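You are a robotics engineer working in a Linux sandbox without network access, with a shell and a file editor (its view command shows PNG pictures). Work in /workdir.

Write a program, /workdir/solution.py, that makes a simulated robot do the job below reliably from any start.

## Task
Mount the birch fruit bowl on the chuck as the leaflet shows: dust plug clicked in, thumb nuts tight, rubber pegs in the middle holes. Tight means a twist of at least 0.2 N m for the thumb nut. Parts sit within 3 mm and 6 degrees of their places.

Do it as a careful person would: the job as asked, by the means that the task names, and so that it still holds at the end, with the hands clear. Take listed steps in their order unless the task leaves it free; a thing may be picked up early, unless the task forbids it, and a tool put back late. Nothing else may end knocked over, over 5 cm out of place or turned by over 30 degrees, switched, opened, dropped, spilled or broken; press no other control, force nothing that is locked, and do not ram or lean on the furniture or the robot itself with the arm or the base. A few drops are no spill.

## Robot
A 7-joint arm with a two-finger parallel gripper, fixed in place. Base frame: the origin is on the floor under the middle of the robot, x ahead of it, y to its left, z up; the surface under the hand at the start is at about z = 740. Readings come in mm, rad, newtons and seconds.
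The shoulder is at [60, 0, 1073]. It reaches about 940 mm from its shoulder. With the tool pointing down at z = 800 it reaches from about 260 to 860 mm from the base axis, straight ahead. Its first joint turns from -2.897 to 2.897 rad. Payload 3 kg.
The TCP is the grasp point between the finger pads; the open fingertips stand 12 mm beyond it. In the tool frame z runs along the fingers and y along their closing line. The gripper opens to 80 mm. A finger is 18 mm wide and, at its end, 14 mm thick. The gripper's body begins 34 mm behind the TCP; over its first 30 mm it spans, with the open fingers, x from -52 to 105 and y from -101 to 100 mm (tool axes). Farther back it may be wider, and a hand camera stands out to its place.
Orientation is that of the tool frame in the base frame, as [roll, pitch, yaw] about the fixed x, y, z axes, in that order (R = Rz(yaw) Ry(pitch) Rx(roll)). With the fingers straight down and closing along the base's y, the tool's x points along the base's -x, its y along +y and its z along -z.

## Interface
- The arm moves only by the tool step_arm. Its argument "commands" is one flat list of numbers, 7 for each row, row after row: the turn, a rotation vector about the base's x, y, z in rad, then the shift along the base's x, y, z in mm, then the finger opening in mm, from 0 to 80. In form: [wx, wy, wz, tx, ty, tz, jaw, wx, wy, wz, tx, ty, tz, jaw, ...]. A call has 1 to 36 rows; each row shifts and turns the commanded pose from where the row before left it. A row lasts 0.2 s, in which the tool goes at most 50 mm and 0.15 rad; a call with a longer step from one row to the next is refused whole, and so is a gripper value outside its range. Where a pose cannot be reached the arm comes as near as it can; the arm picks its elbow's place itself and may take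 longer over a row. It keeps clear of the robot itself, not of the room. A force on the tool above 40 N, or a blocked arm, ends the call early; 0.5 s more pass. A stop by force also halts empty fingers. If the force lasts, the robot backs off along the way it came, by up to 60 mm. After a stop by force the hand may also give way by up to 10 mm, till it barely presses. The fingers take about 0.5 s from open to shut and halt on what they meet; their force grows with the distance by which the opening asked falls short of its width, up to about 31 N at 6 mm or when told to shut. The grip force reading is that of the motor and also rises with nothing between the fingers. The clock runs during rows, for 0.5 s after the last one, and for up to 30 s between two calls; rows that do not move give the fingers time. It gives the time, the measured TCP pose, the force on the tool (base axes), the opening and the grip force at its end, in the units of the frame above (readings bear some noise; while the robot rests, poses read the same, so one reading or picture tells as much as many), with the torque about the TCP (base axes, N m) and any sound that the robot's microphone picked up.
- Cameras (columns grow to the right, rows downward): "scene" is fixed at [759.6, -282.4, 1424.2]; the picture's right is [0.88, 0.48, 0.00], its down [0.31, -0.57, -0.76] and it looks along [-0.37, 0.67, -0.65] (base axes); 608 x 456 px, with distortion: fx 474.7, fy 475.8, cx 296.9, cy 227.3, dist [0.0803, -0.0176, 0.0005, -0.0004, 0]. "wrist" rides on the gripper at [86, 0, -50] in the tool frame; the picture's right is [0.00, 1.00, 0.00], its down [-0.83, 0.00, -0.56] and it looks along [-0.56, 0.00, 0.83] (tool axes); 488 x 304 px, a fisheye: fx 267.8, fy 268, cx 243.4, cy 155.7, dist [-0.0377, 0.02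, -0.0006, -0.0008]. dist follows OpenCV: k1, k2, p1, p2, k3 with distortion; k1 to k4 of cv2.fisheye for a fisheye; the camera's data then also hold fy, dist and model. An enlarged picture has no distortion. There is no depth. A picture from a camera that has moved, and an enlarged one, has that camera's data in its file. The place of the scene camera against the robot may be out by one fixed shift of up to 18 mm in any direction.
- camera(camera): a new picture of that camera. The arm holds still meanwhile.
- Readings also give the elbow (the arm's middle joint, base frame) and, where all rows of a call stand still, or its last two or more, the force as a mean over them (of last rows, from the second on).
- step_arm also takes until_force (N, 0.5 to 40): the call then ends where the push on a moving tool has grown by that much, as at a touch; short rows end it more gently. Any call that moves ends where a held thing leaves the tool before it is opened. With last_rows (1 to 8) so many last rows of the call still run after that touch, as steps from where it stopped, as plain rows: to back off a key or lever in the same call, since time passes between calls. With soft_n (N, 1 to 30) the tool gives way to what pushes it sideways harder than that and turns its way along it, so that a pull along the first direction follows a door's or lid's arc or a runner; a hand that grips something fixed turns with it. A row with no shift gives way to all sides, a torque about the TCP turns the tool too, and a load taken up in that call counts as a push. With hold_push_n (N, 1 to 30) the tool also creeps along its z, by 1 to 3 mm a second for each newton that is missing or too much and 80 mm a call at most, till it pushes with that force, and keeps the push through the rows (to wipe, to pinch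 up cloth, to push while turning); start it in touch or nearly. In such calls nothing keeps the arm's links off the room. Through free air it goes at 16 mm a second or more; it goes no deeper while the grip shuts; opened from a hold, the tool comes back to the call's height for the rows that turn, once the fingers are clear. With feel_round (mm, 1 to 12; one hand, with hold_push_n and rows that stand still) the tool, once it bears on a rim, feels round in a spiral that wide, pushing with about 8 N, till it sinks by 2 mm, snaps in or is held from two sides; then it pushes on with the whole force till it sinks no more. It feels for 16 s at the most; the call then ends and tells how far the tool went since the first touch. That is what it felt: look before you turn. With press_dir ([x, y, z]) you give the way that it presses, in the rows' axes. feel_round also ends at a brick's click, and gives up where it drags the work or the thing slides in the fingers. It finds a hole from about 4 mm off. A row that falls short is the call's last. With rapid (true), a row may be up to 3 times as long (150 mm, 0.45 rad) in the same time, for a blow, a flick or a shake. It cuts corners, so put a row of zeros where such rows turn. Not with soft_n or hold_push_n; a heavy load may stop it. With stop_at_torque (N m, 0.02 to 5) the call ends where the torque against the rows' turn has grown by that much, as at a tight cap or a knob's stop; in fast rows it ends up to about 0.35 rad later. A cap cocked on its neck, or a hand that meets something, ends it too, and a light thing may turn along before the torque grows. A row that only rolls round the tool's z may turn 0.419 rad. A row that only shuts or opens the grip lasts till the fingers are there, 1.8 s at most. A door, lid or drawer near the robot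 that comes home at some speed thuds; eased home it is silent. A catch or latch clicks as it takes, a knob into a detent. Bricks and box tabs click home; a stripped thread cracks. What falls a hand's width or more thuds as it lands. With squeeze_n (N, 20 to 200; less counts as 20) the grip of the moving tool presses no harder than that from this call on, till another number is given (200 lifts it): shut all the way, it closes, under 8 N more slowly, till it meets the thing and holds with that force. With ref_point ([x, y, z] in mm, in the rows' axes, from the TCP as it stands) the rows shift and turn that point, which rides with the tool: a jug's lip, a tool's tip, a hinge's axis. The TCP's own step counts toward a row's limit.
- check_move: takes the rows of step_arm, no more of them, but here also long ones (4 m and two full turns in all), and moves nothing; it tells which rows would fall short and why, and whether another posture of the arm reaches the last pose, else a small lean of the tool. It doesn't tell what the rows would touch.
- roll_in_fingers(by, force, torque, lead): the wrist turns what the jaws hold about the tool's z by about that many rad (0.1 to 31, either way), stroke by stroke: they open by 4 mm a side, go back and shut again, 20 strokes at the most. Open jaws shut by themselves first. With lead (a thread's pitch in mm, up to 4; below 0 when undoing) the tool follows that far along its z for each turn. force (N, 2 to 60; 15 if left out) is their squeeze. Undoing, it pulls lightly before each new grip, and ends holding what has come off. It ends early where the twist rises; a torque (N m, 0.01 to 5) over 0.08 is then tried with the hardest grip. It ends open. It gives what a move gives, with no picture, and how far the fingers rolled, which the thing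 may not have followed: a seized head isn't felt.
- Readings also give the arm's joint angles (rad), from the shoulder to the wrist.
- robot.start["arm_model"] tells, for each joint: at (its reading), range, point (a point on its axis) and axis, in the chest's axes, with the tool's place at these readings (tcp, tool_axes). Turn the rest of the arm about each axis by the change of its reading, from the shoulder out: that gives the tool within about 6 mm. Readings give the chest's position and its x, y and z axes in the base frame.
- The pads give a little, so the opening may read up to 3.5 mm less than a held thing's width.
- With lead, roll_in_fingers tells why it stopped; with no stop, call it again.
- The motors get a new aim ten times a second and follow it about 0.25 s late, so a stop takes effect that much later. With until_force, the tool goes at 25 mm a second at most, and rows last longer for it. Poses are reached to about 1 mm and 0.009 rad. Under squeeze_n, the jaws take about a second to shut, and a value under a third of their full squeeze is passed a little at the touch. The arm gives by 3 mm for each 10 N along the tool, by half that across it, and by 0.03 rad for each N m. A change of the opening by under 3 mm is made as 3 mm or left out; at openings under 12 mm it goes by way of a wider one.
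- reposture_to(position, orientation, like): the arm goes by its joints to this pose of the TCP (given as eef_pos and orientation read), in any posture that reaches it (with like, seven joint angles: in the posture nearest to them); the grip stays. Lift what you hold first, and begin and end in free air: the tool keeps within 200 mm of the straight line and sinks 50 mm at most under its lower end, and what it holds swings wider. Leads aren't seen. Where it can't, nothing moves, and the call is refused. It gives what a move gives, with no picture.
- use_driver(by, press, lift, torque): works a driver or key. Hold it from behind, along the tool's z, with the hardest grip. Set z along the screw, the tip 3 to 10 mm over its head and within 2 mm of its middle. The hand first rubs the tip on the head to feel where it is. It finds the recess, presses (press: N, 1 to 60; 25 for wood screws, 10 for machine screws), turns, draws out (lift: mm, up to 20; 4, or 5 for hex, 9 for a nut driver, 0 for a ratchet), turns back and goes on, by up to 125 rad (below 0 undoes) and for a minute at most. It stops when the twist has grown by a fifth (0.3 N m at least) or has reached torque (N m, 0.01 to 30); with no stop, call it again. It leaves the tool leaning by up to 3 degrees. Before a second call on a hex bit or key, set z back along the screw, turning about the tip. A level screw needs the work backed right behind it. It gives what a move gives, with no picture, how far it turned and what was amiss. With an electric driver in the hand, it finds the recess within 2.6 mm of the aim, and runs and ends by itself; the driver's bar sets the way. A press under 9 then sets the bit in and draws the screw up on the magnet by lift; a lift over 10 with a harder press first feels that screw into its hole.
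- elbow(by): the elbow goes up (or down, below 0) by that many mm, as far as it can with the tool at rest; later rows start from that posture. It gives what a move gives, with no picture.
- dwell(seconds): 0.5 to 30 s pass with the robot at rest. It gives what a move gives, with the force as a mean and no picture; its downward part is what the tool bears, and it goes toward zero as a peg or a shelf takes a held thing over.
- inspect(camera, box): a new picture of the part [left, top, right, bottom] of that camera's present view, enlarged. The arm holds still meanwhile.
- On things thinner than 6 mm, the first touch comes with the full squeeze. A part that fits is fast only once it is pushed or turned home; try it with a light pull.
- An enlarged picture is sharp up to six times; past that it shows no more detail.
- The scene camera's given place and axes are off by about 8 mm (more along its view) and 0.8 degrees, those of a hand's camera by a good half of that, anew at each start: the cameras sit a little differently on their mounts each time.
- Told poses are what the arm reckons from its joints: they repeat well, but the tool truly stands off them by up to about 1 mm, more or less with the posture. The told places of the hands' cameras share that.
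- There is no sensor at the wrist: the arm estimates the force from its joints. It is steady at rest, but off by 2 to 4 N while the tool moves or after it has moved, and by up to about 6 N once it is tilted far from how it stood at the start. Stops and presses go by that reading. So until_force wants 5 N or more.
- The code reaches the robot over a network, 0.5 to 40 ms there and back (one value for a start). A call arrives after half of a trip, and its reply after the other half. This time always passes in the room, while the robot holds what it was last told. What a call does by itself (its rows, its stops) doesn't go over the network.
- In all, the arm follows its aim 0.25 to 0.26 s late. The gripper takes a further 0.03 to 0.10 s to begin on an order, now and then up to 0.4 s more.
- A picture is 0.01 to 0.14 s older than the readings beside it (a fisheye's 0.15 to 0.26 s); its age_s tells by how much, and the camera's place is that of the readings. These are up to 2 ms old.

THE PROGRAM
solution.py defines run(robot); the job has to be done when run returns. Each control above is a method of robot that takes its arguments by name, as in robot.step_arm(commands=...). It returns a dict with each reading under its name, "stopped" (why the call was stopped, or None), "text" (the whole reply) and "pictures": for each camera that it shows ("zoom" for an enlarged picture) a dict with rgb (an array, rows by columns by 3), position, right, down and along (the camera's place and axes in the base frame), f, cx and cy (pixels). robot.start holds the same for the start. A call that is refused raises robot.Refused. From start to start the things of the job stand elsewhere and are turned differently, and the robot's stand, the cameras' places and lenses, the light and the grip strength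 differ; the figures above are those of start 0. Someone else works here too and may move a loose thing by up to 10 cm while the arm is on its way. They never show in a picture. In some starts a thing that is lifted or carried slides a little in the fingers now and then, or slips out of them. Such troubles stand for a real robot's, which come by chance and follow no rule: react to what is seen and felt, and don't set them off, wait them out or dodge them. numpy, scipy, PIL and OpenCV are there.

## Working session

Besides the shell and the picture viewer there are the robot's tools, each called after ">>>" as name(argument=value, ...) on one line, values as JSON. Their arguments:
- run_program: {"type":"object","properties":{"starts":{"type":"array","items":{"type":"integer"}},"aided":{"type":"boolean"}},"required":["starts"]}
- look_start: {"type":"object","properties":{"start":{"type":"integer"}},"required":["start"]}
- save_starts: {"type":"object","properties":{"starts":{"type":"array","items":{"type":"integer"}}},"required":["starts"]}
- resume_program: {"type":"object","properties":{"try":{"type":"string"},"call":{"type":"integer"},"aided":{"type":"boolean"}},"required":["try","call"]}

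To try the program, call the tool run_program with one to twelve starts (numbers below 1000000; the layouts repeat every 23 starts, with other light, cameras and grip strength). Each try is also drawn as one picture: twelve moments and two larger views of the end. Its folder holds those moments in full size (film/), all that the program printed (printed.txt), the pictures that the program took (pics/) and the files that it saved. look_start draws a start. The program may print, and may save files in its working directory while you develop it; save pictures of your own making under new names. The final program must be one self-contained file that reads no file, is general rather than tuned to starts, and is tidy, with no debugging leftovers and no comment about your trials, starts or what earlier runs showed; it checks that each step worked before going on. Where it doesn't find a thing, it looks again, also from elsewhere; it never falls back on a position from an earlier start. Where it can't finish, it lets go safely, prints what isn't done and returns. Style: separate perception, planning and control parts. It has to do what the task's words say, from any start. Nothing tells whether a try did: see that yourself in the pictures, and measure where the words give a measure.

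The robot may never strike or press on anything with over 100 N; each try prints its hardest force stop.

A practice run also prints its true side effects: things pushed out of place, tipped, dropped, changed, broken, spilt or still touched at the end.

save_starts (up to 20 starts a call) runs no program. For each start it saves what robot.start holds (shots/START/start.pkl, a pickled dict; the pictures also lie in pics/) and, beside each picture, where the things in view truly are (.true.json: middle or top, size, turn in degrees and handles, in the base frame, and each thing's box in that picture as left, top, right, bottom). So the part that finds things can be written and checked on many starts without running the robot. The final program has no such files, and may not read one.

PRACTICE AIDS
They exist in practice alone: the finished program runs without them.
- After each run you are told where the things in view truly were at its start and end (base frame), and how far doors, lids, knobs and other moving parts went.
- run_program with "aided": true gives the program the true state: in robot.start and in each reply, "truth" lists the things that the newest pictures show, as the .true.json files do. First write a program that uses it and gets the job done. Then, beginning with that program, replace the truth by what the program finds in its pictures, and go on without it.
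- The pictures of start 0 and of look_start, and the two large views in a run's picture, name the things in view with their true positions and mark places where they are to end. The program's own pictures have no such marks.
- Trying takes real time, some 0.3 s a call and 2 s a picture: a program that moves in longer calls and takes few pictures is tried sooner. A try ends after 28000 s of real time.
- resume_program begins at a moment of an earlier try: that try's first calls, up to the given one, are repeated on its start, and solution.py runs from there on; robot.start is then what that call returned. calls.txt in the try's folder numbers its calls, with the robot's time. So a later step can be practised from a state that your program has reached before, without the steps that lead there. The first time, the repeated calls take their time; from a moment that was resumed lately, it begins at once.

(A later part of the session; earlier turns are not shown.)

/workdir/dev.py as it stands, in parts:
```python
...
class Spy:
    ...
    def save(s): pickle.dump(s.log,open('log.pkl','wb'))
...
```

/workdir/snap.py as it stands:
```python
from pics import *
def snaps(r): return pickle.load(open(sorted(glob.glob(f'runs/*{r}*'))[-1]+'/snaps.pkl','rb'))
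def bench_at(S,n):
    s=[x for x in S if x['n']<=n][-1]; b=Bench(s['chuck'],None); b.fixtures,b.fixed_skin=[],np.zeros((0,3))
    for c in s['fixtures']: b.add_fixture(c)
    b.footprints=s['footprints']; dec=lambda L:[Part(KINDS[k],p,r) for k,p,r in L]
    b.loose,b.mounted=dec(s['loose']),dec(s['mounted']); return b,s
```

>>> run_program(starts=[12,13,14,15,16,17,18,19,20,21,22])

```text
start 12: the program ran to its end; ended at 928 s after 547 calls; force stops 1, the hardest at 40 N; side effects: none; picture: runs/047_start12/film.png
truly, at the start (base frame, mm): jaw plate middle [414.0, 186.0, 750.0], turned 179.0 degrees; jaw plate middle [665.0, 197.0, 750.0], turned 94.0 degrees; jaw plate middle [632.0, 398.0, 750.0], turned -85.0 degrees; jaw plate middle [414.0, 390.0, 750.0], turned -57.0 degrees; rubber peg middle [495.0, -365.0, 761.0], turned -90.0 degrees; rubber peg middle [495.0, -411.0, 761.0], turned -90.0 degrees; rubber peg middle [545.0, -365.0, 761.0], turned -90.0 degrees; rubber peg middle [545.0, -411.0, 761.0], turned -90.0 degrees; rubber peg middle [595.0, -365.0, 761.0], turned -90.0 degrees; rubber peg middle [595.0, -411.0, 761.0], turned -90.0 degrees; rubber peg middle [645.0, -365.0, 761.0], turned -90.0 degrees; rubber peg middle [645.0, -411.0, 761.0], turned -90.0 degrees; birch fruit bowl middle [620.0, -207.0, 772.0], turned -109.0 degrees; dust plug middle [362.0, -36.0, 753.0], turned -91.0 degrees; thumb nut middle [410.0, -137.0, 752.0], turned -71.0 degrees; thumb nut middle [458.0, -95.0, 752.0], turned -87.0 degrees
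truly, at the end (base frame, mm): jaw plate middle [620.0, -30.0, 832.0], turned -45.0 degrees; jaw plate middle [620.0, 70.0, 832.0], turned 45.0 degrees; jaw plate middle [520.0, 70.0, 832.0], turned 135.0 degrees; jaw plate middle [520.0, -30.0, 832.0], turned -135.0 degrees; rubber peg middle [474.0, -20.0, 836.0], turned -68.0 degrees; rubber peg middle [474.0, 60.0, 836.0], turned -23.0 degrees; rubber peg middle [530.0, -76.0, 836.0], turned -68.0 degrees; rubber peg middle [531.0, 115.0, 836.0], turned -1.0 degrees; rubber peg middle [609.0, -76.0, 836.0], turned -135.0 degrees; rubber peg middle [610.0, 115.0, 836.0], turned 0.0 degrees; rubber peg middle [665.0, -20.0, 836.0], turned -45.0 degrees; rubber peg middle [665.0, 59.0, 836.0], turned -23.0 degrees; birch fruit bowl middle [571.0, 19.0, 862.0], turned -154.0 degrees; chuck leaflet middle [904.0, -11.0, 873.0], turned -92.0 degrees
Trouble: a thumb nut is no longer where it was seen.
The bowl is mounted.

start 13: the program ran to its end; ended at 1144 s after 666 calls; force stops 0; side effects: none; picture: runs/047_start13/film.png
truly, at the start (base frame, mm): jaw plate middle [190.0, 456.0, 750.0], turned -136.0 degrees; jaw plate middle [329.0, 597.0, 750.0], turned -58.0 degrees; jaw plate middle [261.0, 827.0, 750.0], turned -18.0 degrees; jaw plate middle [93.0, 644.0, 750.0], turned -142.0 degrees; rubber peg middle [643.0, 127.0, 761.0], turned -45.0 degrees; rubber peg middle [676.0, 95.0, 761.0], turned -45.0 degrees; rubber peg middle [679.0, 163.0, 761.0], turned -45.0 degrees; rubber peg middle [711.0, 130.0, 761.0], turned -45.0 degrees; rubber peg middle [714.0, 198.0, 761.0], turned -45.0 degrees; rubber peg middle [747.0, 165.0, 761.0], turned -45.0 degrees; rubber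 peg middle [750.0, 233.0, 761.0], turned -45.0 degrees; rubber peg middle [782.0, 201.0, 761.0], turned -45.0 degrees; birch fruit bowl middle [558.0, 345.0, 772.0], turned -48.0 degrees; dust plug middle [347.0, 366.0, 753.0], turned -140.0 degrees; thumb nut middle [424.0, 255.0, 752.0], turned -51.0 degrees; thumb nut middle [369.0, 218.0, 752.0], turned 137.0 degrees
truly, at the end (base frame, mm): jaw plate middle [495.0, 453.0, 832.0], turned 0.0 degrees; jaw plate middle [425.0, 523.0, 832.0], turned 90.0 degrees; jaw plate middle [425.0, 382.0, 832.0], turned -90.0 degrees; jaw plate middle [353.0, 453.0, 832.0], turned -180.0 degrees; rubber peg middle [385.0, 357.0, 836.0], turned 0.0 degrees; rubber peg middle [329.0, 413.0, 836.0], turned 23.0 degrees; rubber peg middle [464.0, 357.0, 836.0], turned -25.0 degrees; rubber peg middle [328.0, 492.0, 836.0], turned 45.0 degrees; rubber peg middle [520.0, 413.0, 836.0], turned -90.0 degrees; rubber peg middle [385.0, 548.0, 836.0], turned 47.0 degrees; rubber peg middle [520.0, 492.0, 836.0], turned -24.0 degrees; rubber peg middle [464.0, 548.0, 836.0], turned 21.0 degrees; birch fruit bowl middle [426.0, 452.0, 862.0], turned -92.0 degrees; chuck leaflet middle [660.0, 624.0, 873.0], turned -54.0 degrees
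Trouble: a thumb nut slipped out of the fingers.
The bowl is mounted.

start 14: the program ran to its end; ended at 1118 s after 672 calls; force stops 0; side effects: none; picture: runs/047_start14/film.png
truly, at the start (base frame, mm): jaw plate middle [273.0, 516.0, 750.0], turned -151.0 degrees; jaw plate middle [400.0, 694.0, 750.0], turned 127.0 degrees; jaw plate middle [290.0, 848.0, 750.0], turned -24.0 degrees; jaw plate middle [98.0, 668.0, 750.0], turned -113.0 degrees; rubber peg middle [679.0, 163.0, 761.0], turned -45.0 degrees; rubber peg middle [711.0, 130.0, 761.0], turned -45.0 degrees; rubber peg middle [714.0, 198.0, 761.0], turned -45.0 degrees; rubber peg middle [747.0, 165.0, 761.0], turned -45.0 degrees; rubber peg middle [750.0, 233.0, 761.0], turned -45.0 degrees; rubber peg middle [782.0, 201.0, 761.0], turned -45.0 degrees; rubber peg middle [785.0, 269.0, 761.0], turned -45.0 degrees; rubber peg middle [817.0, 236.0, 761.0], turned -45.0 degrees; birch fruit bowl middle [644.0, 397.0, 772.0], turned -35.0 degrees; dust plug middle [425.0, 408.0, 753.0], turned 57.0 degrees; thumb nut middle [469.0, 350.0, 752.0], turned -42.0 degrees; thumb nut middle [413.0, 271.0, 752.0], turned -103.0 degrees
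truly, at the end (base frame, mm): jaw plate middle [460.0, 559.0, 832.0], turned 89.0 degrees; jaw plate middle [530.0, 488.0, 832.0], turned 0.0 degrees; jaw plate middle [389.0, 488.0, 832.0], turned 180.0 degrees; jaw plate middle [460.0, 417.0, 832.0], turned -90.0 degrees; rubber peg middle [364.0, 448.0, 836.0], turned 0.0 degrees; rubber peg middle [420.0, 392.0, 836.0], turned -65.0 degrees; rubber peg middle [499.0, 392.0, 836.0], turned 0.0 degrees; rubber peg middle [364.0, 527.0, 836.0], turned -45.0 degrees; rubber peg middle [555.0, 448.0, 836.0], turned -1.0 degrees; rubber peg middle [420.0, 583.0, 836.0], turned -46.0 degrees; rubber peg middle [556.0, 527.0, 836.0], turned -23.0 degrees; rubber peg middle [500.0, 583.0, 836.0], turned -135.0 degrees; birch fruit bowl middle [461.0, 487.0, 862.0], turned -125.0 degrees; chuck leaflet middle [683.0, 750.0, 873.0], turned -40.0 degrees
Trouble: a jaw plate slipped out of the fingers.
Trouble: a rubber peg slipped out of the fingers.
The bowl is mounted.

start 15: the program ran to its end; ended at 965 s after 545 calls; force stops 0; side effects: none; picture: runs/047_start15/film.png
truly, at the start (base frame, mm): jaw plate middle [388.0, 117.0, 750.0], turned -1.0 degrees; jaw plate middle [581.0, 226.0, 750.0], turned 107.0 degrees; jaw plate middle [629.0, 459.0, 750.0], turned 109.0 degrees; jaw plate middle [414.0, 436.0, 750.0], turned -152.0 degrees; rubber peg middle [445.0, -315.0, 761.0], turned -90.0 degrees; rubber peg middle [445.0, -361.0, 761.0], turned -90.0 degrees; rubber peg middle [495.0, -315.0, 761.0], turned -90.0 degrees; rubber peg middle [495.0, -361.0, 761.0], turned -90.0 degrees; rubber peg middle [545.0, -315.0, 761.0], turned -90.0 degrees; rubber peg middle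 [545.0, -361.0, 761.0], turned -90.0 degrees; rubber peg middle [595.0, -315.0, 761.0], turned -90.0 degrees; rubber peg middle [595.0, -361.0, 761.0], turned -90.0 degrees; birch fruit bowl middle [594.0, -168.0, 772.0], turned -88.0 degrees; dust plug middle [292.0, 140.0, 753.0], turned 102.0 degrees; thumb nut middle [399.0, -109.0, 752.0], turned -99.0 degrees; thumb nut middle [303.0, -25.0, 752.0], turned -179.0 degrees
truly, at the end (base frame, mm): jaw plate middle [570.0, 120.0, 832.0], turned 45.0 degrees; jaw plate middle [570.0, 20.0, 832.0], turned -45.0 degrees; jaw plate middle [470.0, 20.0, 832.0], turned -135.0 degrees; jaw plate middle [470.0, 120.0, 832.0], turned 135.0 degrees; rubber peg middle [424.0, 30.0, 836.0], turned -45.0 degrees; rubber peg middle [424.0, 109.0, 836.0], turned -90.0 degrees; rubber peg middle [481.0, -25.0, 836.0], turned -45.0 degrees; rubber peg middle [480.0, 166.0, 836.0], turned 2.0 degrees; rubber peg middle [560.0, -26.0, 836.0], turned -134.0 degrees; rubber peg middle [560.0, 166.0, 836.0], turned 1.0 degrees; rubber peg middle [616.0, 31.0, 836.0], turned -23.0 degrees; rubber peg middle [616.0, 109.0, 836.0], turned -22.0 degrees; birch fruit bowl middle [520.0, 71.0, 862.0], turned -87.0 degrees; chuck leaflet middle [821.0, 146.0, 873.0], turned -92.0 degrees
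The bowl is mounted.

start 16: the program ran to its end; ended at 1007 s after 602 calls; force stops 0; side effects: none; picture: runs/047_start16/film.png
truly, at the start (base frame, mm): jaw plate middle [178.0, 446.0, 750.0], turned 55.0 degrees; jaw plate middle [414.0, 552.0, 750.0], turned -123.0 degrees; jaw plate middle [279.0, 752.0, 750.0], turned -21.0 degrees; jaw plate middle [72.0, 653.0, 750.0], turned 21.0 degrees; rubber peg middle [608.0, 92.0, 761.0], turned -45.0 degrees; rubber peg middle [641.0, 59.0, 761.0], turned -45.0 degrees; rubber peg middle [643.0, 127.0, 761.0], turned -45.0 degrees; rubber peg middle [676.0, 95.0, 761.0], turned -45.0 degrees; rubber peg middle [679.0, 163.0, 761.0], turned -45.0 degrees; rubber peg middle [711.0, 130.0, 761.0], turned -45.0 degrees; rubber peg middle [714.0, 198.0, 761.0], turned -45.0 degrees; rubber peg middle [747.0, 165.0, 761.0], turned -45.0 degrees; birch fruit bowl middle [557.0, 243.0, 772.0], turned -42.0 degrees; dust plug middle [246.0, 317.0, 753.0], turned 101.0 degrees; thumb nut middle [363.0, 245.0, 752.0], turned 79.0 degrees; thumb nut middle [401.0, 164.0, 752.0], turned -90.0 degrees
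truly, at the end (base frame, mm): jaw plate middle [389.0, 488.0, 832.0], turned 90.0 degrees; jaw plate middle [460.0, 417.0, 832.0], turned 0.0 degrees; jaw plate middle [318.0, 417.0, 832.0], turned -180.0 degrees; jaw plate middle [389.0, 347.0, 832.0], turned -90.0 degrees; rubber peg middle [350.0, 321.0, 836.0], turned -44.0 degrees; rubber peg middle [294.0, 377.0, 836.0], turned -67.0 degrees; rubber peg middle [429.0, 322.0, 836.0], turned -44.0 degrees; rubber peg middle [294.0, 456.0, 836.0], turned 46.0 degrees; rubber peg middle [485.0, 377.0, 836.0], turned -113.0 degrees; rubber peg middle [350.0, 512.0, 836.0], turned -45.0 degrees; rubber peg middle [485.0, 456.0, 836.0], turned 0.0 degrees; rubber peg middle [429.0, 512.0, 836.0], turned 23.0 degrees; birch fruit bowl middle [390.0, 417.0, 862.0], turned -64.0 degrees; chuck leaflet middle [705.0, 554.0, 873.0], turned -40.0 degrees
The bowl is mounted.

start 17: the program ran to its end; ended at 1279 s after 658 calls; force stops 0; side effects: none; picture: runs/047_start17/film.png
truly, at the start (base frame, mm): jaw plate middle [217.0, 456.0, 750.0], turned 62.0 degrees; jaw plate middle [372.0, 632.0, 750.0], turned -10.0 degrees; jaw plate middle [186.0, 766.0, 750.0], turned -117.0 degrees; jaw plate middle [29.0, 644.0, 750.0], turned -95.0 degrees; rubber peg middle [643.0, 127.0, 761.0], turned -45.0 degrees; rubber peg middle [676.0, 95.0, 761.0], turned -45.0 degrees; rubber peg middle [679.0, 163.0, 761.0], turned -45.0 degrees; rubber peg middle [711.0, 130.0, 761.0], turned -45.0 degrees; rubber peg middle [714.0, 198.0, 761.0], turned -45.0 degrees; rubber peg middle [747.0, 165.0, 761.0], turned -45.0 degrees; rubber peg middle [750.0, 233.0, 761.0], turned -45.0 degrees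; rubber peg middle [782.0, 201.0, 761.0], turned -45.0 degrees; birch fruit bowl middle [589.0, 326.0, 772.0], turned -63.0 degrees; dust plug middle [318.0, 267.0, 753.0], turned -5.0 degrees; thumb nut middle [466.0, 224.0, 752.0], turned -43.0 degrees; thumb nut middle [345.0, 324.0, 752.0], turned -84.0 degrees
truly, at the end (base frame, mm): jaw plate middle [424.0, 523.0, 832.0], turned 90.0 degrees; jaw plate middle [495.0, 453.0, 832.0], turned 0.0 degrees; jaw plate middle [353.0, 452.0, 832.0], turned 180.0 degrees; jaw plate middle [424.0, 382.0, 832.0], turned -90.0 degrees; rubber peg middle [385.0, 356.0, 836.0], turned 1.0 degrees; rubber peg middle [328.0, 412.0, 836.0], turned 22.0 degrees; rubber peg middle [464.0, 356.0, 836.0], turned -25.0 degrees; rubber peg middle [329.0, 492.0, 836.0], turned -48.0 degrees; rubber peg middle [519.0, 413.0, 836.0], turned -45.0 degrees; rubber peg middle [384.0, 548.0, 836.0], turned 45.0 degrees; rubber peg middle [520.0, 492.0, 836.0], turned -23.0 degrees; rubber peg middle [464.0, 548.0, 836.0], turned 23.0 degrees; birch fruit bowl middle [425.0, 453.0, 862.0], turned -107.0 degrees; chuck leaflet middle [588.0, 742.0, 873.0], turned -48.0 degrees
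Trouble: a thumb nut slipped out of the fingers.
Trouble: a jaw plate is no longer where it was seen.
Trouble: a thumb nut slipped out of the fingers.
The bowl is mounted.

start 18: the program ran to its end; ended at 1003 s after 583 calls; force stops 0; side effects: none; picture: runs/047_start18/film.png
truly, at the start (base frame, mm): jaw plate middle [157.0, 591.0, 750.0], turned 24.0 degrees; jaw plate middle [415.0, 659.0, 750.0], turned -139.0 degrees; jaw plate middle [231.0, 836.0, 750.0], turned 22.0 degrees; jaw plate middle [-6.0, 734.0, 750.0], turned 116.0 degrees; rubber peg middle [573.0, 198.0, 761.0], turned -45.0 degrees; rubber peg middle [605.0, 165.0, 761.0], turned -45.0 degrees; rubber peg middle [608.0, 233.0, 761.0], turned -45.0 degrees; rubber peg middle [641.0, 201.0, 761.0], turned -45.0 degrees; rubber peg middle [643.0, 269.0, 761.0], turned -45.0 degrees; rubber peg middle [676.0, 236.0, 761.0], turned -45.0 degrees; rubber peg middle [679.0, 304.0, 761.0], turned -45.0 degrees; rubber peg middle [711.0, 272.0, 761.0], turned -45.0 degrees; birch fruit bowl middle [565.0, 415.0, 772.0], turned -44.0 degrees; dust plug middle [193.0, 432.0, 753.0], turned 141.0 degrees; thumb nut middle [408.0, 341.0, 752.0], turned -78.0 degrees; thumb nut middle [451.0, 307.0, 752.0], turned 165.0 degrees
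truly, at the end (base frame, mm): jaw plate middle [424.0, 524.0, 832.0], turned 0.0 degrees; jaw plate middle [354.0, 594.0, 832.0], turned 90.0 degrees; jaw plate middle [283.0, 523.0, 832.0], turned -180.0 degrees; jaw plate middle [353.0, 452.0, 832.0], turned -90.0 degrees; rubber peg middle [314.0, 428.0, 836.0], turned -68.0 degrees; rubber peg middle [258.0, 483.0, 836.0], turned -45.0 degrees; rubber peg middle [393.0, 427.0, 836.0], turned -45.0 degrees; rubber peg middle [258.0, 562.0, 836.0], turned -45.0 degrees; rubber peg middle [449.0, 484.0, 836.0], turned -46.0 degrees; rubber peg middle [314.0, 619.0, 836.0], turned -45.0 degrees; rubber peg middle [450.0, 563.0, 836.0], turned -68.0 degrees; rubber peg middle [394.0, 619.0, 836.0], turned 46.0 degrees; birch fruit bowl middle [355.0, 524.0, 862.0], turned 23.0 degrees; chuck leaflet middle [611.0, 736.0, 873.0], turned -45.0 degrees
Trouble: a thumb nut slipped out of the fingers.
The bowl is mounted.

start 19: the program ran to its end; ended at 1066 s after 614 calls; force stops 1, the hardest at 40 N; side effects: none; picture: runs/047_start19/film.png
truly, at the start (base frame, mm): jaw plate middle [277.0, 567.0, 750.0], turned 43.0 degrees; jaw plate middle [384.0, 686.0, 750.0], turned -125.0 degrees; jaw plate middle [238.0, 858.0, 750.0], turned -84.0 degrees; jaw plate middle [110.0, 686.0, 750.0], turned 138.0 degrees; rubber peg middle [679.0, 163.0, 761.0], turned -45.0 degrees; rubber peg middle [711.0, 130.0, 761.0], turned -45.0 degrees; rubber peg middle [714.0, 198.0, 761.0], turned -45.0 degrees; rubber peg middle [747.0, 165.0, 761.0], turned -45.0 degrees; rubber peg middle [750.0, 233.0, 761.0], turned -45.0 degrees; rubber peg middle [782.0, 201.0, 761.0], turned -45.0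 degrees; rubber peg middle [785.0, 269.0, 761.0], turned -45.0 degrees; rubber peg middle [817.0, 236.0, 761.0], turned -45.0 degrees; birch fruit bowl middle [629.0, 359.0, 772.0], turned -38.0 degrees; dust plug middle [233.0, 470.0, 753.0], turned 22.0 degrees; thumb nut middle [468.0, 309.0, 752.0], turned -76.0 degrees; thumb nut middle [437.0, 349.0, 752.0], turned -80.0 degrees
truly, at the end (base frame, mm): jaw plate middle [460.0, 559.0, 832.0], turned 90.0 degrees; jaw plate middle [530.0, 488.0, 832.0], turned 0.0 degrees; jaw plate middle [460.0, 417.0, 832.0], turned -90.0 degrees; jaw plate middle [389.0, 488.0, 832.0], turned 179.0 degrees; rubber peg middle [420.0, 392.0, 836.0], turned 0.0 degrees; rubber peg middle [364.0, 449.0, 836.0], turned 22.0 degrees; rubber peg middle [499.0, 392.0, 836.0], turned -46.0 degrees; rubber peg middle [365.0, 528.0, 836.0], turned -46.0 degrees; rubber peg middle [555.0, 448.0, 836.0], turned 0.0 degrees; rubber peg middle [420.0, 583.0, 836.0], turned -44.0 degrees; rubber peg middle [555.0, 527.0, 836.0], turned -23.0 degrees; rubber peg middle [499.0, 584.0, 836.0], turned -139.0 degrees; birch fruit bowl middle [460.0, 489.0, 862.0], turned -83.0 degrees; chuck leaflet middle [662.0, 682.0, 873.0], turned -43.0 degrees
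Trouble: a jaw plate can't be taken where it seems to lie.
The bowl is mounted.

start 20: the program ran to its end; ended at 987 s after 567 calls; force stops 0; side effects: none; picture: runs/047_start20/film.png
truly, at the start (base frame, mm): jaw plate middle [237.0, 391.0, 750.0], turned -40.0 degrees; jaw plate middle [386.0, 549.0, 750.0], turned -55.0 degrees; jaw plate middle [197.0, 689.0, 750.0], turned -82.0 degrees; jaw plate middle [86.0, 517.0, 750.0], turned 55.0 degrees; rubber peg middle [643.0, 57.0, 761.0], turned -45.0 degrees; rubber peg middle [676.0, 24.0, 761.0], turned -45.0 degrees; rubber peg middle [679.0, 92.0, 761.0], turned -45.0 degrees; rubber peg middle [711.0, 59.0, 761.0], turned -45.0 degrees; rubber peg middle [714.0, 127.0, 761.0], turned -45.0 degrees; rubber peg middle [747.0, 95.0, 761.0], turned -45.0 degrees; rubber peg middle [750.0, 163.0, 761.0], turned -45.0 degrees; rubber peg middle [782.0, 130.0, 761.0], turned -45.0 degrees; birch fruit bowl middle [598.0, 281.0, 772.0], turned -42.0 degrees; dust plug middle [310.0, 297.0, 753.0], turned -100.0 degrees; thumb nut middle [436.0, 242.0, 752.0], turned -28.0 degrees; thumb nut middle [340.0, 227.0, 752.0], turned 28.0 degrees
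truly, at the end (base frame, mm): jaw plate middle [495.0, 382.0, 832.0], turned 0.0 degrees; jaw plate middle [424.0, 453.0, 832.0], turned 90.0 degrees; jaw plate middle [424.0, 311.0, 832.0], turned -90.0 degrees; jaw plate middle [354.0, 382.0, 832.0], turned -179.0 degrees; rubber peg middle [385.0, 286.0, 836.0], turned -23.0 degrees; rubber peg middle [329.0, 342.0, 836.0], turned 23.0 degrees; rubber peg middle [464.0, 286.0, 836.0], turned -23.0 degrees; rubber peg middle [329.0, 421.0, 836.0], turned 45.0 degrees; rubber peg middle [520.0, 342.0, 836.0], turned 0.0 degrees; rubber peg middle [384.0, 477.0, 836.0], turned 45.0 degrees; rubber peg middle [520.0, 421.0, 836.0], turned -24.0 degrees; rubber peg middle [464.0, 478.0, 836.0], turned 22.0 degrees; birch fruit bowl middle [425.0, 382.0, 862.0], turned -133.0 degrees; chuck leaflet middle [615.0, 649.0, 873.0], turned -43.0 degrees
The bowl is mounted.

start 21: the program ran to its end; ended at 944 s after 574 calls; force stops 0; side effects: none; picture: runs/047_start21/film.png
truly, at the start (base frame, mm): jaw plate middle [304.0, 474.0, 750.0], turned 137.0 degrees; jaw plate middle [503.0, 584.0, 750.0], turned -39.0 degrees; jaw plate middle [366.0, 726.0, 750.0], turned 125.0 degrees; jaw plate middle [155.0, 590.0, 750.0], turned 149.0 degrees; rubber peg middle [750.0, 92.0, 761.0], turned -45.0 degrees; rubber peg middle [782.0, 59.0, 761.0], turned -45.0 degrees; rubber peg middle [785.0, 127.0, 761.0], turned -45.0 degrees; rubber peg middle [817.0, 95.0, 761.0], turned -45.0 degrees; rubber peg middle [820.0, 163.0, 761.0], turned -45.0 degrees; rubber peg middle [853.0, 130.0, 761.0], turned -45.0 degrees; rubber peg middle [856.0, 198.0, 761.0], turned -45.0 degrees;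 rubber peg middle [888.0, 165.0, 761.0], turned -45.0 degrees; birch fruit bowl middle [733.0, 300.0, 772.0], turned -62.0 degrees; dust plug middle [397.0, 314.0, 753.0], turned 45.0 degrees; thumb nut middle [517.0, 219.0, 752.0], turned -56.0 degrees; thumb nut middle [556.0, 156.0, 752.0], turned 41.0 degrees
truly, at the end (base frame, mm): jaw plate middle [530.0, 488.0, 832.0], turned 90.0 degrees; jaw plate middle [601.0, 417.0, 832.0], turned 0.0 degrees; jaw plate middle [459.0, 417.0, 832.0], turned -180.0 degrees; jaw plate middle [530.0, 347.0, 832.0], turned -89.0 degrees; rubber peg middle [435.0, 377.0, 836.0], turned -22.0 degrees; rubber peg middle [491.0, 321.0, 836.0], turned 1.0 degrees; rubber peg middle [435.0, 457.0, 836.0], turned 0.0 degrees; rubber peg middle [570.0, 322.0, 836.0], turned 1.0 degrees; rubber peg middle [490.0, 513.0, 836.0], turned -67.0 degrees; rubber peg middle [626.0, 378.0, 836.0], turned 45.0 degrees; rubber peg middle [570.0, 512.0, 836.0], turned -157.0 degrees; rubber peg middle [626.0, 457.0, 836.0], turned 115.0 degrees; birch fruit bowl middle [530.0, 417.0, 862.0], turned -129.0 degrees; chuck leaflet middle [764.0, 639.0, 873.0], turned -40.0 degrees
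The bowl is mounted.

start 22: the program ran to its end; ended at 993 s after 581 calls; force stops 0; side effects: none; picture: runs/047_start22/film.png
truly, at the start (base frame, mm): jaw plate middle [381.0, 157.0, 750.0], turned 108.0 degrees; jaw plate middle [609.0, 252.0, 750.0], turned 91.0 degrees; jaw plate middle [686.0, 465.0, 750.0], turned -44.0 degrees; jaw plate middle [410.0, 415.0, 750.0], turned -93.0 degrees; rubber peg middle [445.0, -265.0, 761.0], turned -90.0 degrees; rubber peg middle [445.0, -311.0, 761.0], turned -90.0 degrees; rubber peg middle [495.0, -265.0, 761.0], turned -90.0 degrees; rubber peg middle [495.0, -311.0, 761.0], turned -90.0 degrees; rubber peg middle [545.0, -265.0, 761.0], turned -90.0 degrees; rubber peg middle [545.0, -311.0, 761.0], turned -90.0 degrees; rubber peg middle [595.0, -265.0, 761.0], turned -90.0 degrees; rubber peg middle [595.0, -311.0, 761.0], turned -90.0 degrees; birch fruit bowl middle [550.0, -83.0, 772.0], turned -89.0 degrees; dust plug middle [419.0, 22.0, 753.0], turned -70.0 degrees; thumb nut middle [397.0, -32.0, 752.0], turned -117.0 degrees; thumb nut middle [336.0, -34.0, 752.0], turned 133.0 degrees
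truly, at the end (base frame, mm): jaw plate middle [470.0, 170.0, 832.0], turned 135.0 degrees; jaw plate middle [570.0, 170.0, 832.0], turned 45.0 degrees; jaw plate middle [470.0, 70.0, 832.0], turned -135.0 degrees; jaw plate middle [570.0, 70.0, 832.0], turned -45.0 degrees; rubber peg middle [424.0, 80.0, 836.0], turned -48.0 degrees; rubber peg middle [424.0, 159.0, 836.0], turned 0.0 degrees; rubber peg middle [480.0, 24.0, 836.0], turned -68.0 degrees; rubber peg middle [480.0, 216.0, 836.0], turned -92.0 degrees; rubber peg middle [559.0, 24.0, 836.0], turned -90.0 degrees; rubber peg middle [560.0, 216.0, 836.0], turned 0.0 degrees; rubber peg middle [616.0, 80.0, 836.0], turned -88.0 degrees; rubber peg middle [615.0, 160.0, 836.0], turned -23.0 degrees; birch fruit bowl middle [521.0, 119.0, 862.0], turned -158.0 degrees; chuck leaflet middle [872.0, 134.0, 873.0], turned -88.0 degrees
The bowl is mounted.
```

```bash
cd /workdir; cmp prog.py solution.py && echo same; ls runs/047_start12 runs/047_start12/film; ls runs/047_start12/pics | wc -l; head -5 runs/047_start12/calls.txt | cut -c1-300; cat runs/047_start12/printed.txt; grep -c . runs/047_start12/calls.txt
```

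```text
same
runs/047_start12:
calls.txt
film
film.png
pics
printed.txt
solution.py

runs/047_start12/film:
00_0s.png
01_37s.png
02_72s.png
03_115s.png
04_165s.png
05_232s.png
06_290s.png
07_403s.png
08_556s.png
09_730s.png
10_812s.png
11_928s.png
274
1 0.0 s camera
2 5.5 s step_arm
3 5.5 s camera
4 9.3 s step_arm
5 9.3 s inspect
Trouble: a thumb nut is no longer where it was seen.
The bowl is mounted.
547
```

View /workdir/runs/047_start12/film.png

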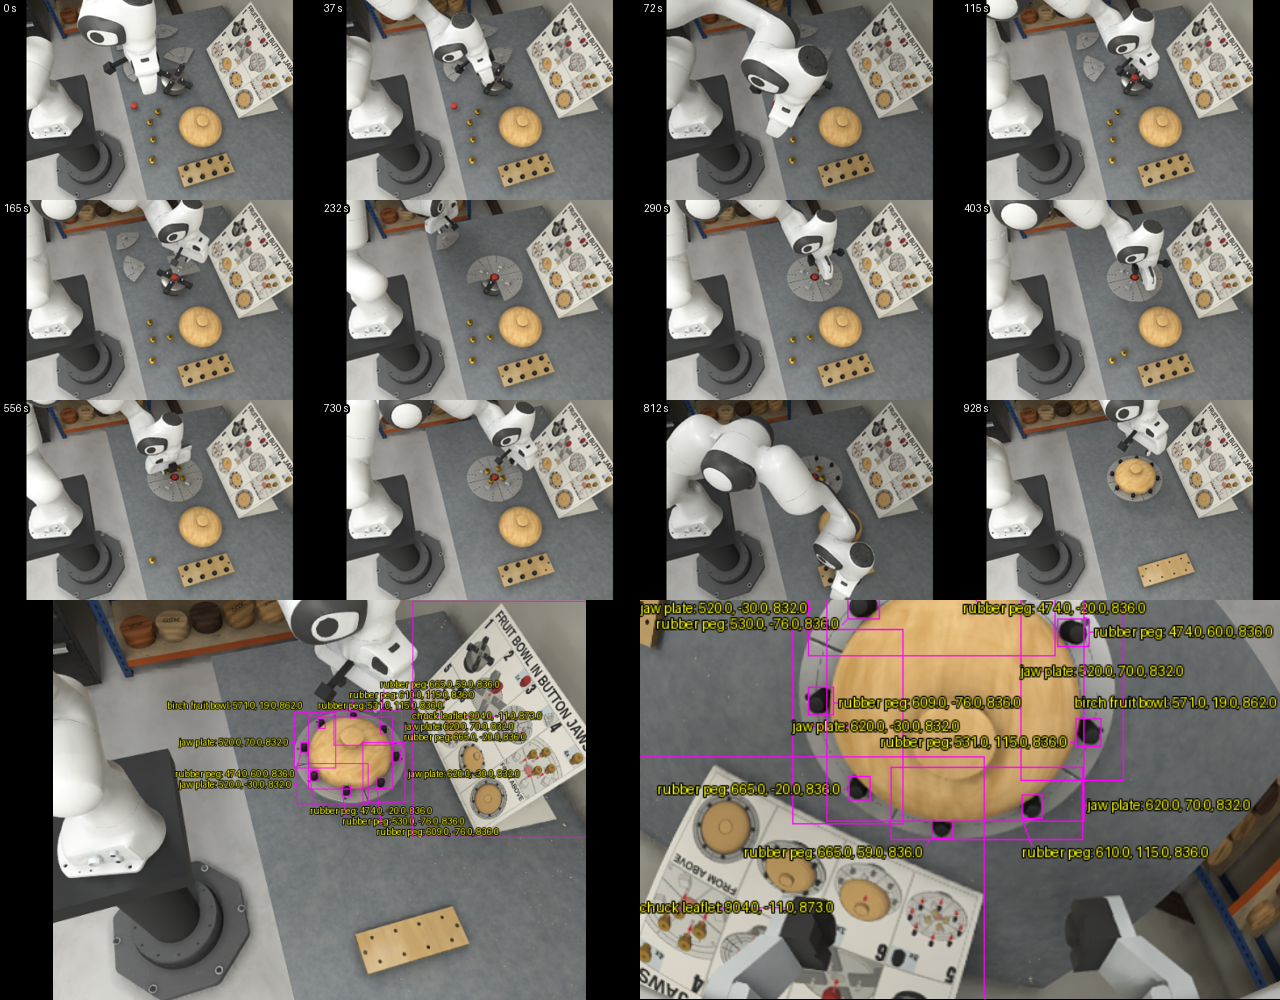

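```bash
cd /workdir; cmp solution.py tmp/prog_047.py && echo same; wc -l solution.py; ls runs | tail -15; ls runs/047_start12 runs/047_start12/film; for s in 12 19; do echo == $s; cat runs/047_start$s/printed.txt; done
```

```text
same
1798 solution.py
046_start146
046_start147
046_start148
046_start149
047_start12
047_start13
047_start14
047_start15
047_start16
047_start17
047_start18
047_start19
047_start20
047_start21
047_start22
runs/047_start12:
calls.txt
film
film.png
pics
printed.txt
solution.py

runs/047_start12/film:
00_0s.png
01_37s.png
02_72s.png
03_115s.png
04_165s.png
05_232s.png
06_290s.png
07_403s.png
08_556s.png
09_730s.png
10_812s.png
11_928s.png
== 12
Trouble: a thumb nut is no longer where it was seen.
The bowl is mounted.
== 19
Trouble: a jaw plate can't be taken where it seems to lie.
The bowl is mounted.
```

```bash
cd /workdir; cat stub.py; cat resume.py; cat devrun.py
```

```text
import sys; sys.path.insert(0,"/workdir")
from devrun import run
"""helpers for resumed experiments: state from the snaps of an earlier run"""
import sys,os; sys.path.insert(0,'/workdir')
from dev import *
import glob,re
def load(run,name): return pickle.load(open(sorted(glob.glob(f'/workdir/runs/*{run}*'))[-1]+'/'+name,'rb'))
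from snap import bench_at
def which(robot,cands):
    """the (run, call) whose logged pose equals the resumed one"""
    p=robot.start['eef_pos']
    for run in cands:
        for l in open(sorted(glob.glob(f'/workdir/runs/*{run}*'))[-1]+'/trace.txt'):
            m=re.search(r'-> t (\S+) (\[.*?\])',l)
            if m and abs(float(m[1])-robot.start['t'])<0.35 and np.linalg.norm(np.subtract(eval(m[2]),p))<2: return run,int(l.split()[0])
    raise Exception(f"unknown moment {robot.start['t']} {p}")
def job_at(spy,run,n):
    j=Job(spy); j.bench,s=bench_at(load(run,'snaps.pkl'),n); j.arm.mount=s['mount']; j.arm.told_lens=s['told_lens']; return j
"""dev wrapper: runs prog with tracing"""
import sys; sys.path.insert(0,'/workdir')
from dev import *
import prog, traceback, time, os
def run(robot,inject=None):
    s=Spy(robot); state={}
    def wrapf(owner,name,show):
        f=getattr(owner,name)
        def g(*a,**k):
            fits.clear() if name in ('sight','sight_held') else 0
            r=f(*a,**k)
            try: show(r,*a,**k)
            except Exception as e: s.note('show failed',name,repr(e))
            return r
        setattr(owner,name,g)
    def rv(p): return (Rotation.from_matrix(p.R).as_rotvec()*1000).round()
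    fits=[]
    def keep(what,view,kind,guess,res,**k):
        if s.log: s.log[-1].setdefault('fits',[]).append(dict(what=what,kind=KINDS.index(kind) if kind else None,guess=guess,res=res,camera=view.camera,**k))
    wrapf(prog,'fit_shape',lambda r,*a,**k: fits.append(r))
    def sup(F): f=max(F,key=lambda f:f.support); return f'{f.support:.2f}/{f.shown:.2f}x{len(F)}'
    snaps=[]
    def snap(b,t):
        enc=lambda L:[(KINDS.index(p.kind),p.pose,p.rests) for p in L]
        snaps.append(dict(n=s.n,chuck=b.chuck,fixtures=list(b.fixtures),footprints=list(b.footprints),loose=enc(b.loose),mounted=enc(b.mounted),tool=t,mount=state['arm'].mount,told_lens=state['arm'].told_lens))
        pickle.dump(snaps,open('snaps.pkl','wb'))
    def m(b,arm):
        state.update(b=b,arm=arm); s.note('MAP mount',arm.mount.p,rv(arm.mount),'chuck',b.chuck.p,round(b.chuck.yaw,4),'missing',[b.missing(k) for k in KINDS],'fixtures',len(b.fixtures))
        s.extra=dict(mount=(arm.mount.p,arm.mount.R),chuck=(b.chuck.p,b.chuck.yaw),lens=arm.told_lens.p); snap(b,arm.pose)
    wrapf(prog,'map_bench',m)
    def nx(r,b,k,t):
        s.note('NEXT',*([r[0].kind.name,r[0].spot.round(),round(r[0].pose.lean,2)] if r[0] else ['NONE']),'aside' if r[1] is prog.table_landings else ''); snap(b,t)
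    wrapf(prog,'plan_next',nx)
    wrapf(Job,'line_up',lambda r,j,p,g: s.note(f'PLAN c{r.cost:.0f} pitch {np.pi-r.hand.lean:.2f} w {wrist_angle(r.hand):.1f} -> {np.pi-r.landing.lean:.2f} w {wrist_angle(r.landing):.1f} lean {(r.landing@r.held).lean:.2f} out {apart(r.way_out[1].p,r.hand.p):.0f} to',r.landing.p.round()))
    wrapf(Bench,'sight',lambda r,b,v,p,any_lie=True: (s.note('SIGHT',p.kind.name,r,p.spot,round(p.pose.lean,2),sup(fits)),keep('sight',v,p.kind,p.pose,max(fits,key=lambda f:f.support).pose,ok=r,any_lie=any_lie)))
    def sh(r,v,p,t):
        keep('held',v,p.kind,p.pose,r)
        s.note('HELD',p.kind.name,sup(fits),*( [t.R.T@(r(p.kind.pinch)-p.spot),(t.R.T@p.pose.turn_to(r)*1000).round()] if r else ['NONE']))
    wrapf(prog,'sight_held',sh)
    wrapf(Bench,'sight_seat',lambda r,b,v,p,bl: s.note('CHUCK',sup(fits[-1:]),r(p.spot)-p.spot,round(r.yaw*1000)))
    wrapf(Bench,'sight_placed',lambda r,b,v,p: (keep('placed',v,p.kind,p.pose,r),s.note('PLACED',p.kind.name,sup(fits[-3:]),*([r(p.kind.body).mean(0)-p.pose(p.kind.body).mean(0),'lean',round(r.lean*1000),'top',round(float(apart(r(UP*19),p.pose.p)),2)] if r else ['NONE']))))
    wrapf(Job,'lower',lambda r,*a,**k: s.note('LOWER short',round(r,1)))
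    wrapf(Job,'insert',lambda r,j,*a,**k: s.note('INSERT',j.load.kind.name,'short',round(r,1)))
    def pr(*a): s.note('PRINT',*a); print(f"[{s.n}]",*a)
    prog.print=pr
    if inject: inject(prog,s)
    try:
        prog.run(s)
        if s.truth:
            s.camera(camera='scene')
            for t in s.truth: s.note('TRUTH',t['name'],t['centre'],t.get('tilt'))
    except Exception: s.note(traceback.format_exc()); raise
    finally: s.save()
```

```bash
cd /workdir; python3 - <<'E'
from PIL import Image, ImageDraw
import glob
ims=[]
for s in range(12,23):
    f=sorted(glob.glob(f'runs/047_start{s}/film/11_*.png'))[0]
    im=Image.open(f).convert('RGB'); ims.append((s,im,f))
print(ims[0][1].size)
W,H=ims[0][1].size
sc=600/W
w,h=int(W*sc),int(H*sc)
for k,grp in enumerate([ims[:6],ims[6:]]):
    M=Image.new('RGB',(w*3,h*2))
    for i,(s,im,f) in enumerate(grp):
        t=im.resize((w,h)); ImageDraw.Draw(t).text((5,5),str(s),fill=(255,0,0)); M.paste(t,((i%3)*w,(i//3)*h))
    M.save(f'tmp/ends_{k}.png')
E
head -30 runs/047_start12/calls.txt; wc -l runs/047_start12/calls.txt runs/047_start19/calls.txt; ls runs/047_start12/pics | wc -l
```

```text
(640, 400)
1 0.0 s camera
2 5.5 s step_arm
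3 5.5 s camera
4 9.3 s step_arm
5 9.3 s inspect
6 10.7 s step_arm
7 10.7 s inspect
8 12.0 s step_arm
9 12.0 s inspect
10 14.1 s step_arm
11 14.1 s inspect
12 16.5 s step_arm
13 16.5 s inspect
14 20.0 s step_arm
15 20.0 s inspect
16 22.4 s step_arm
17 22.4 s inspect
18 26.5 s step_arm
19 29.4 s step_arm
20 29.4 s inspect
21 31.8 s step_arm
22 31.8 s inspect
23 34.3 s step_arm
24 34.3 s inspect
25 36.6 s step_arm
26 36.6 s inspect
27 40.4 s step_arm
28 40.4 s inspect
29 42.1 s step_arm
30 42.1 s inspect
  547 runs/047_start12/calls.txt
  614 runs/047_start19/calls.txt
 1161 total
274
```

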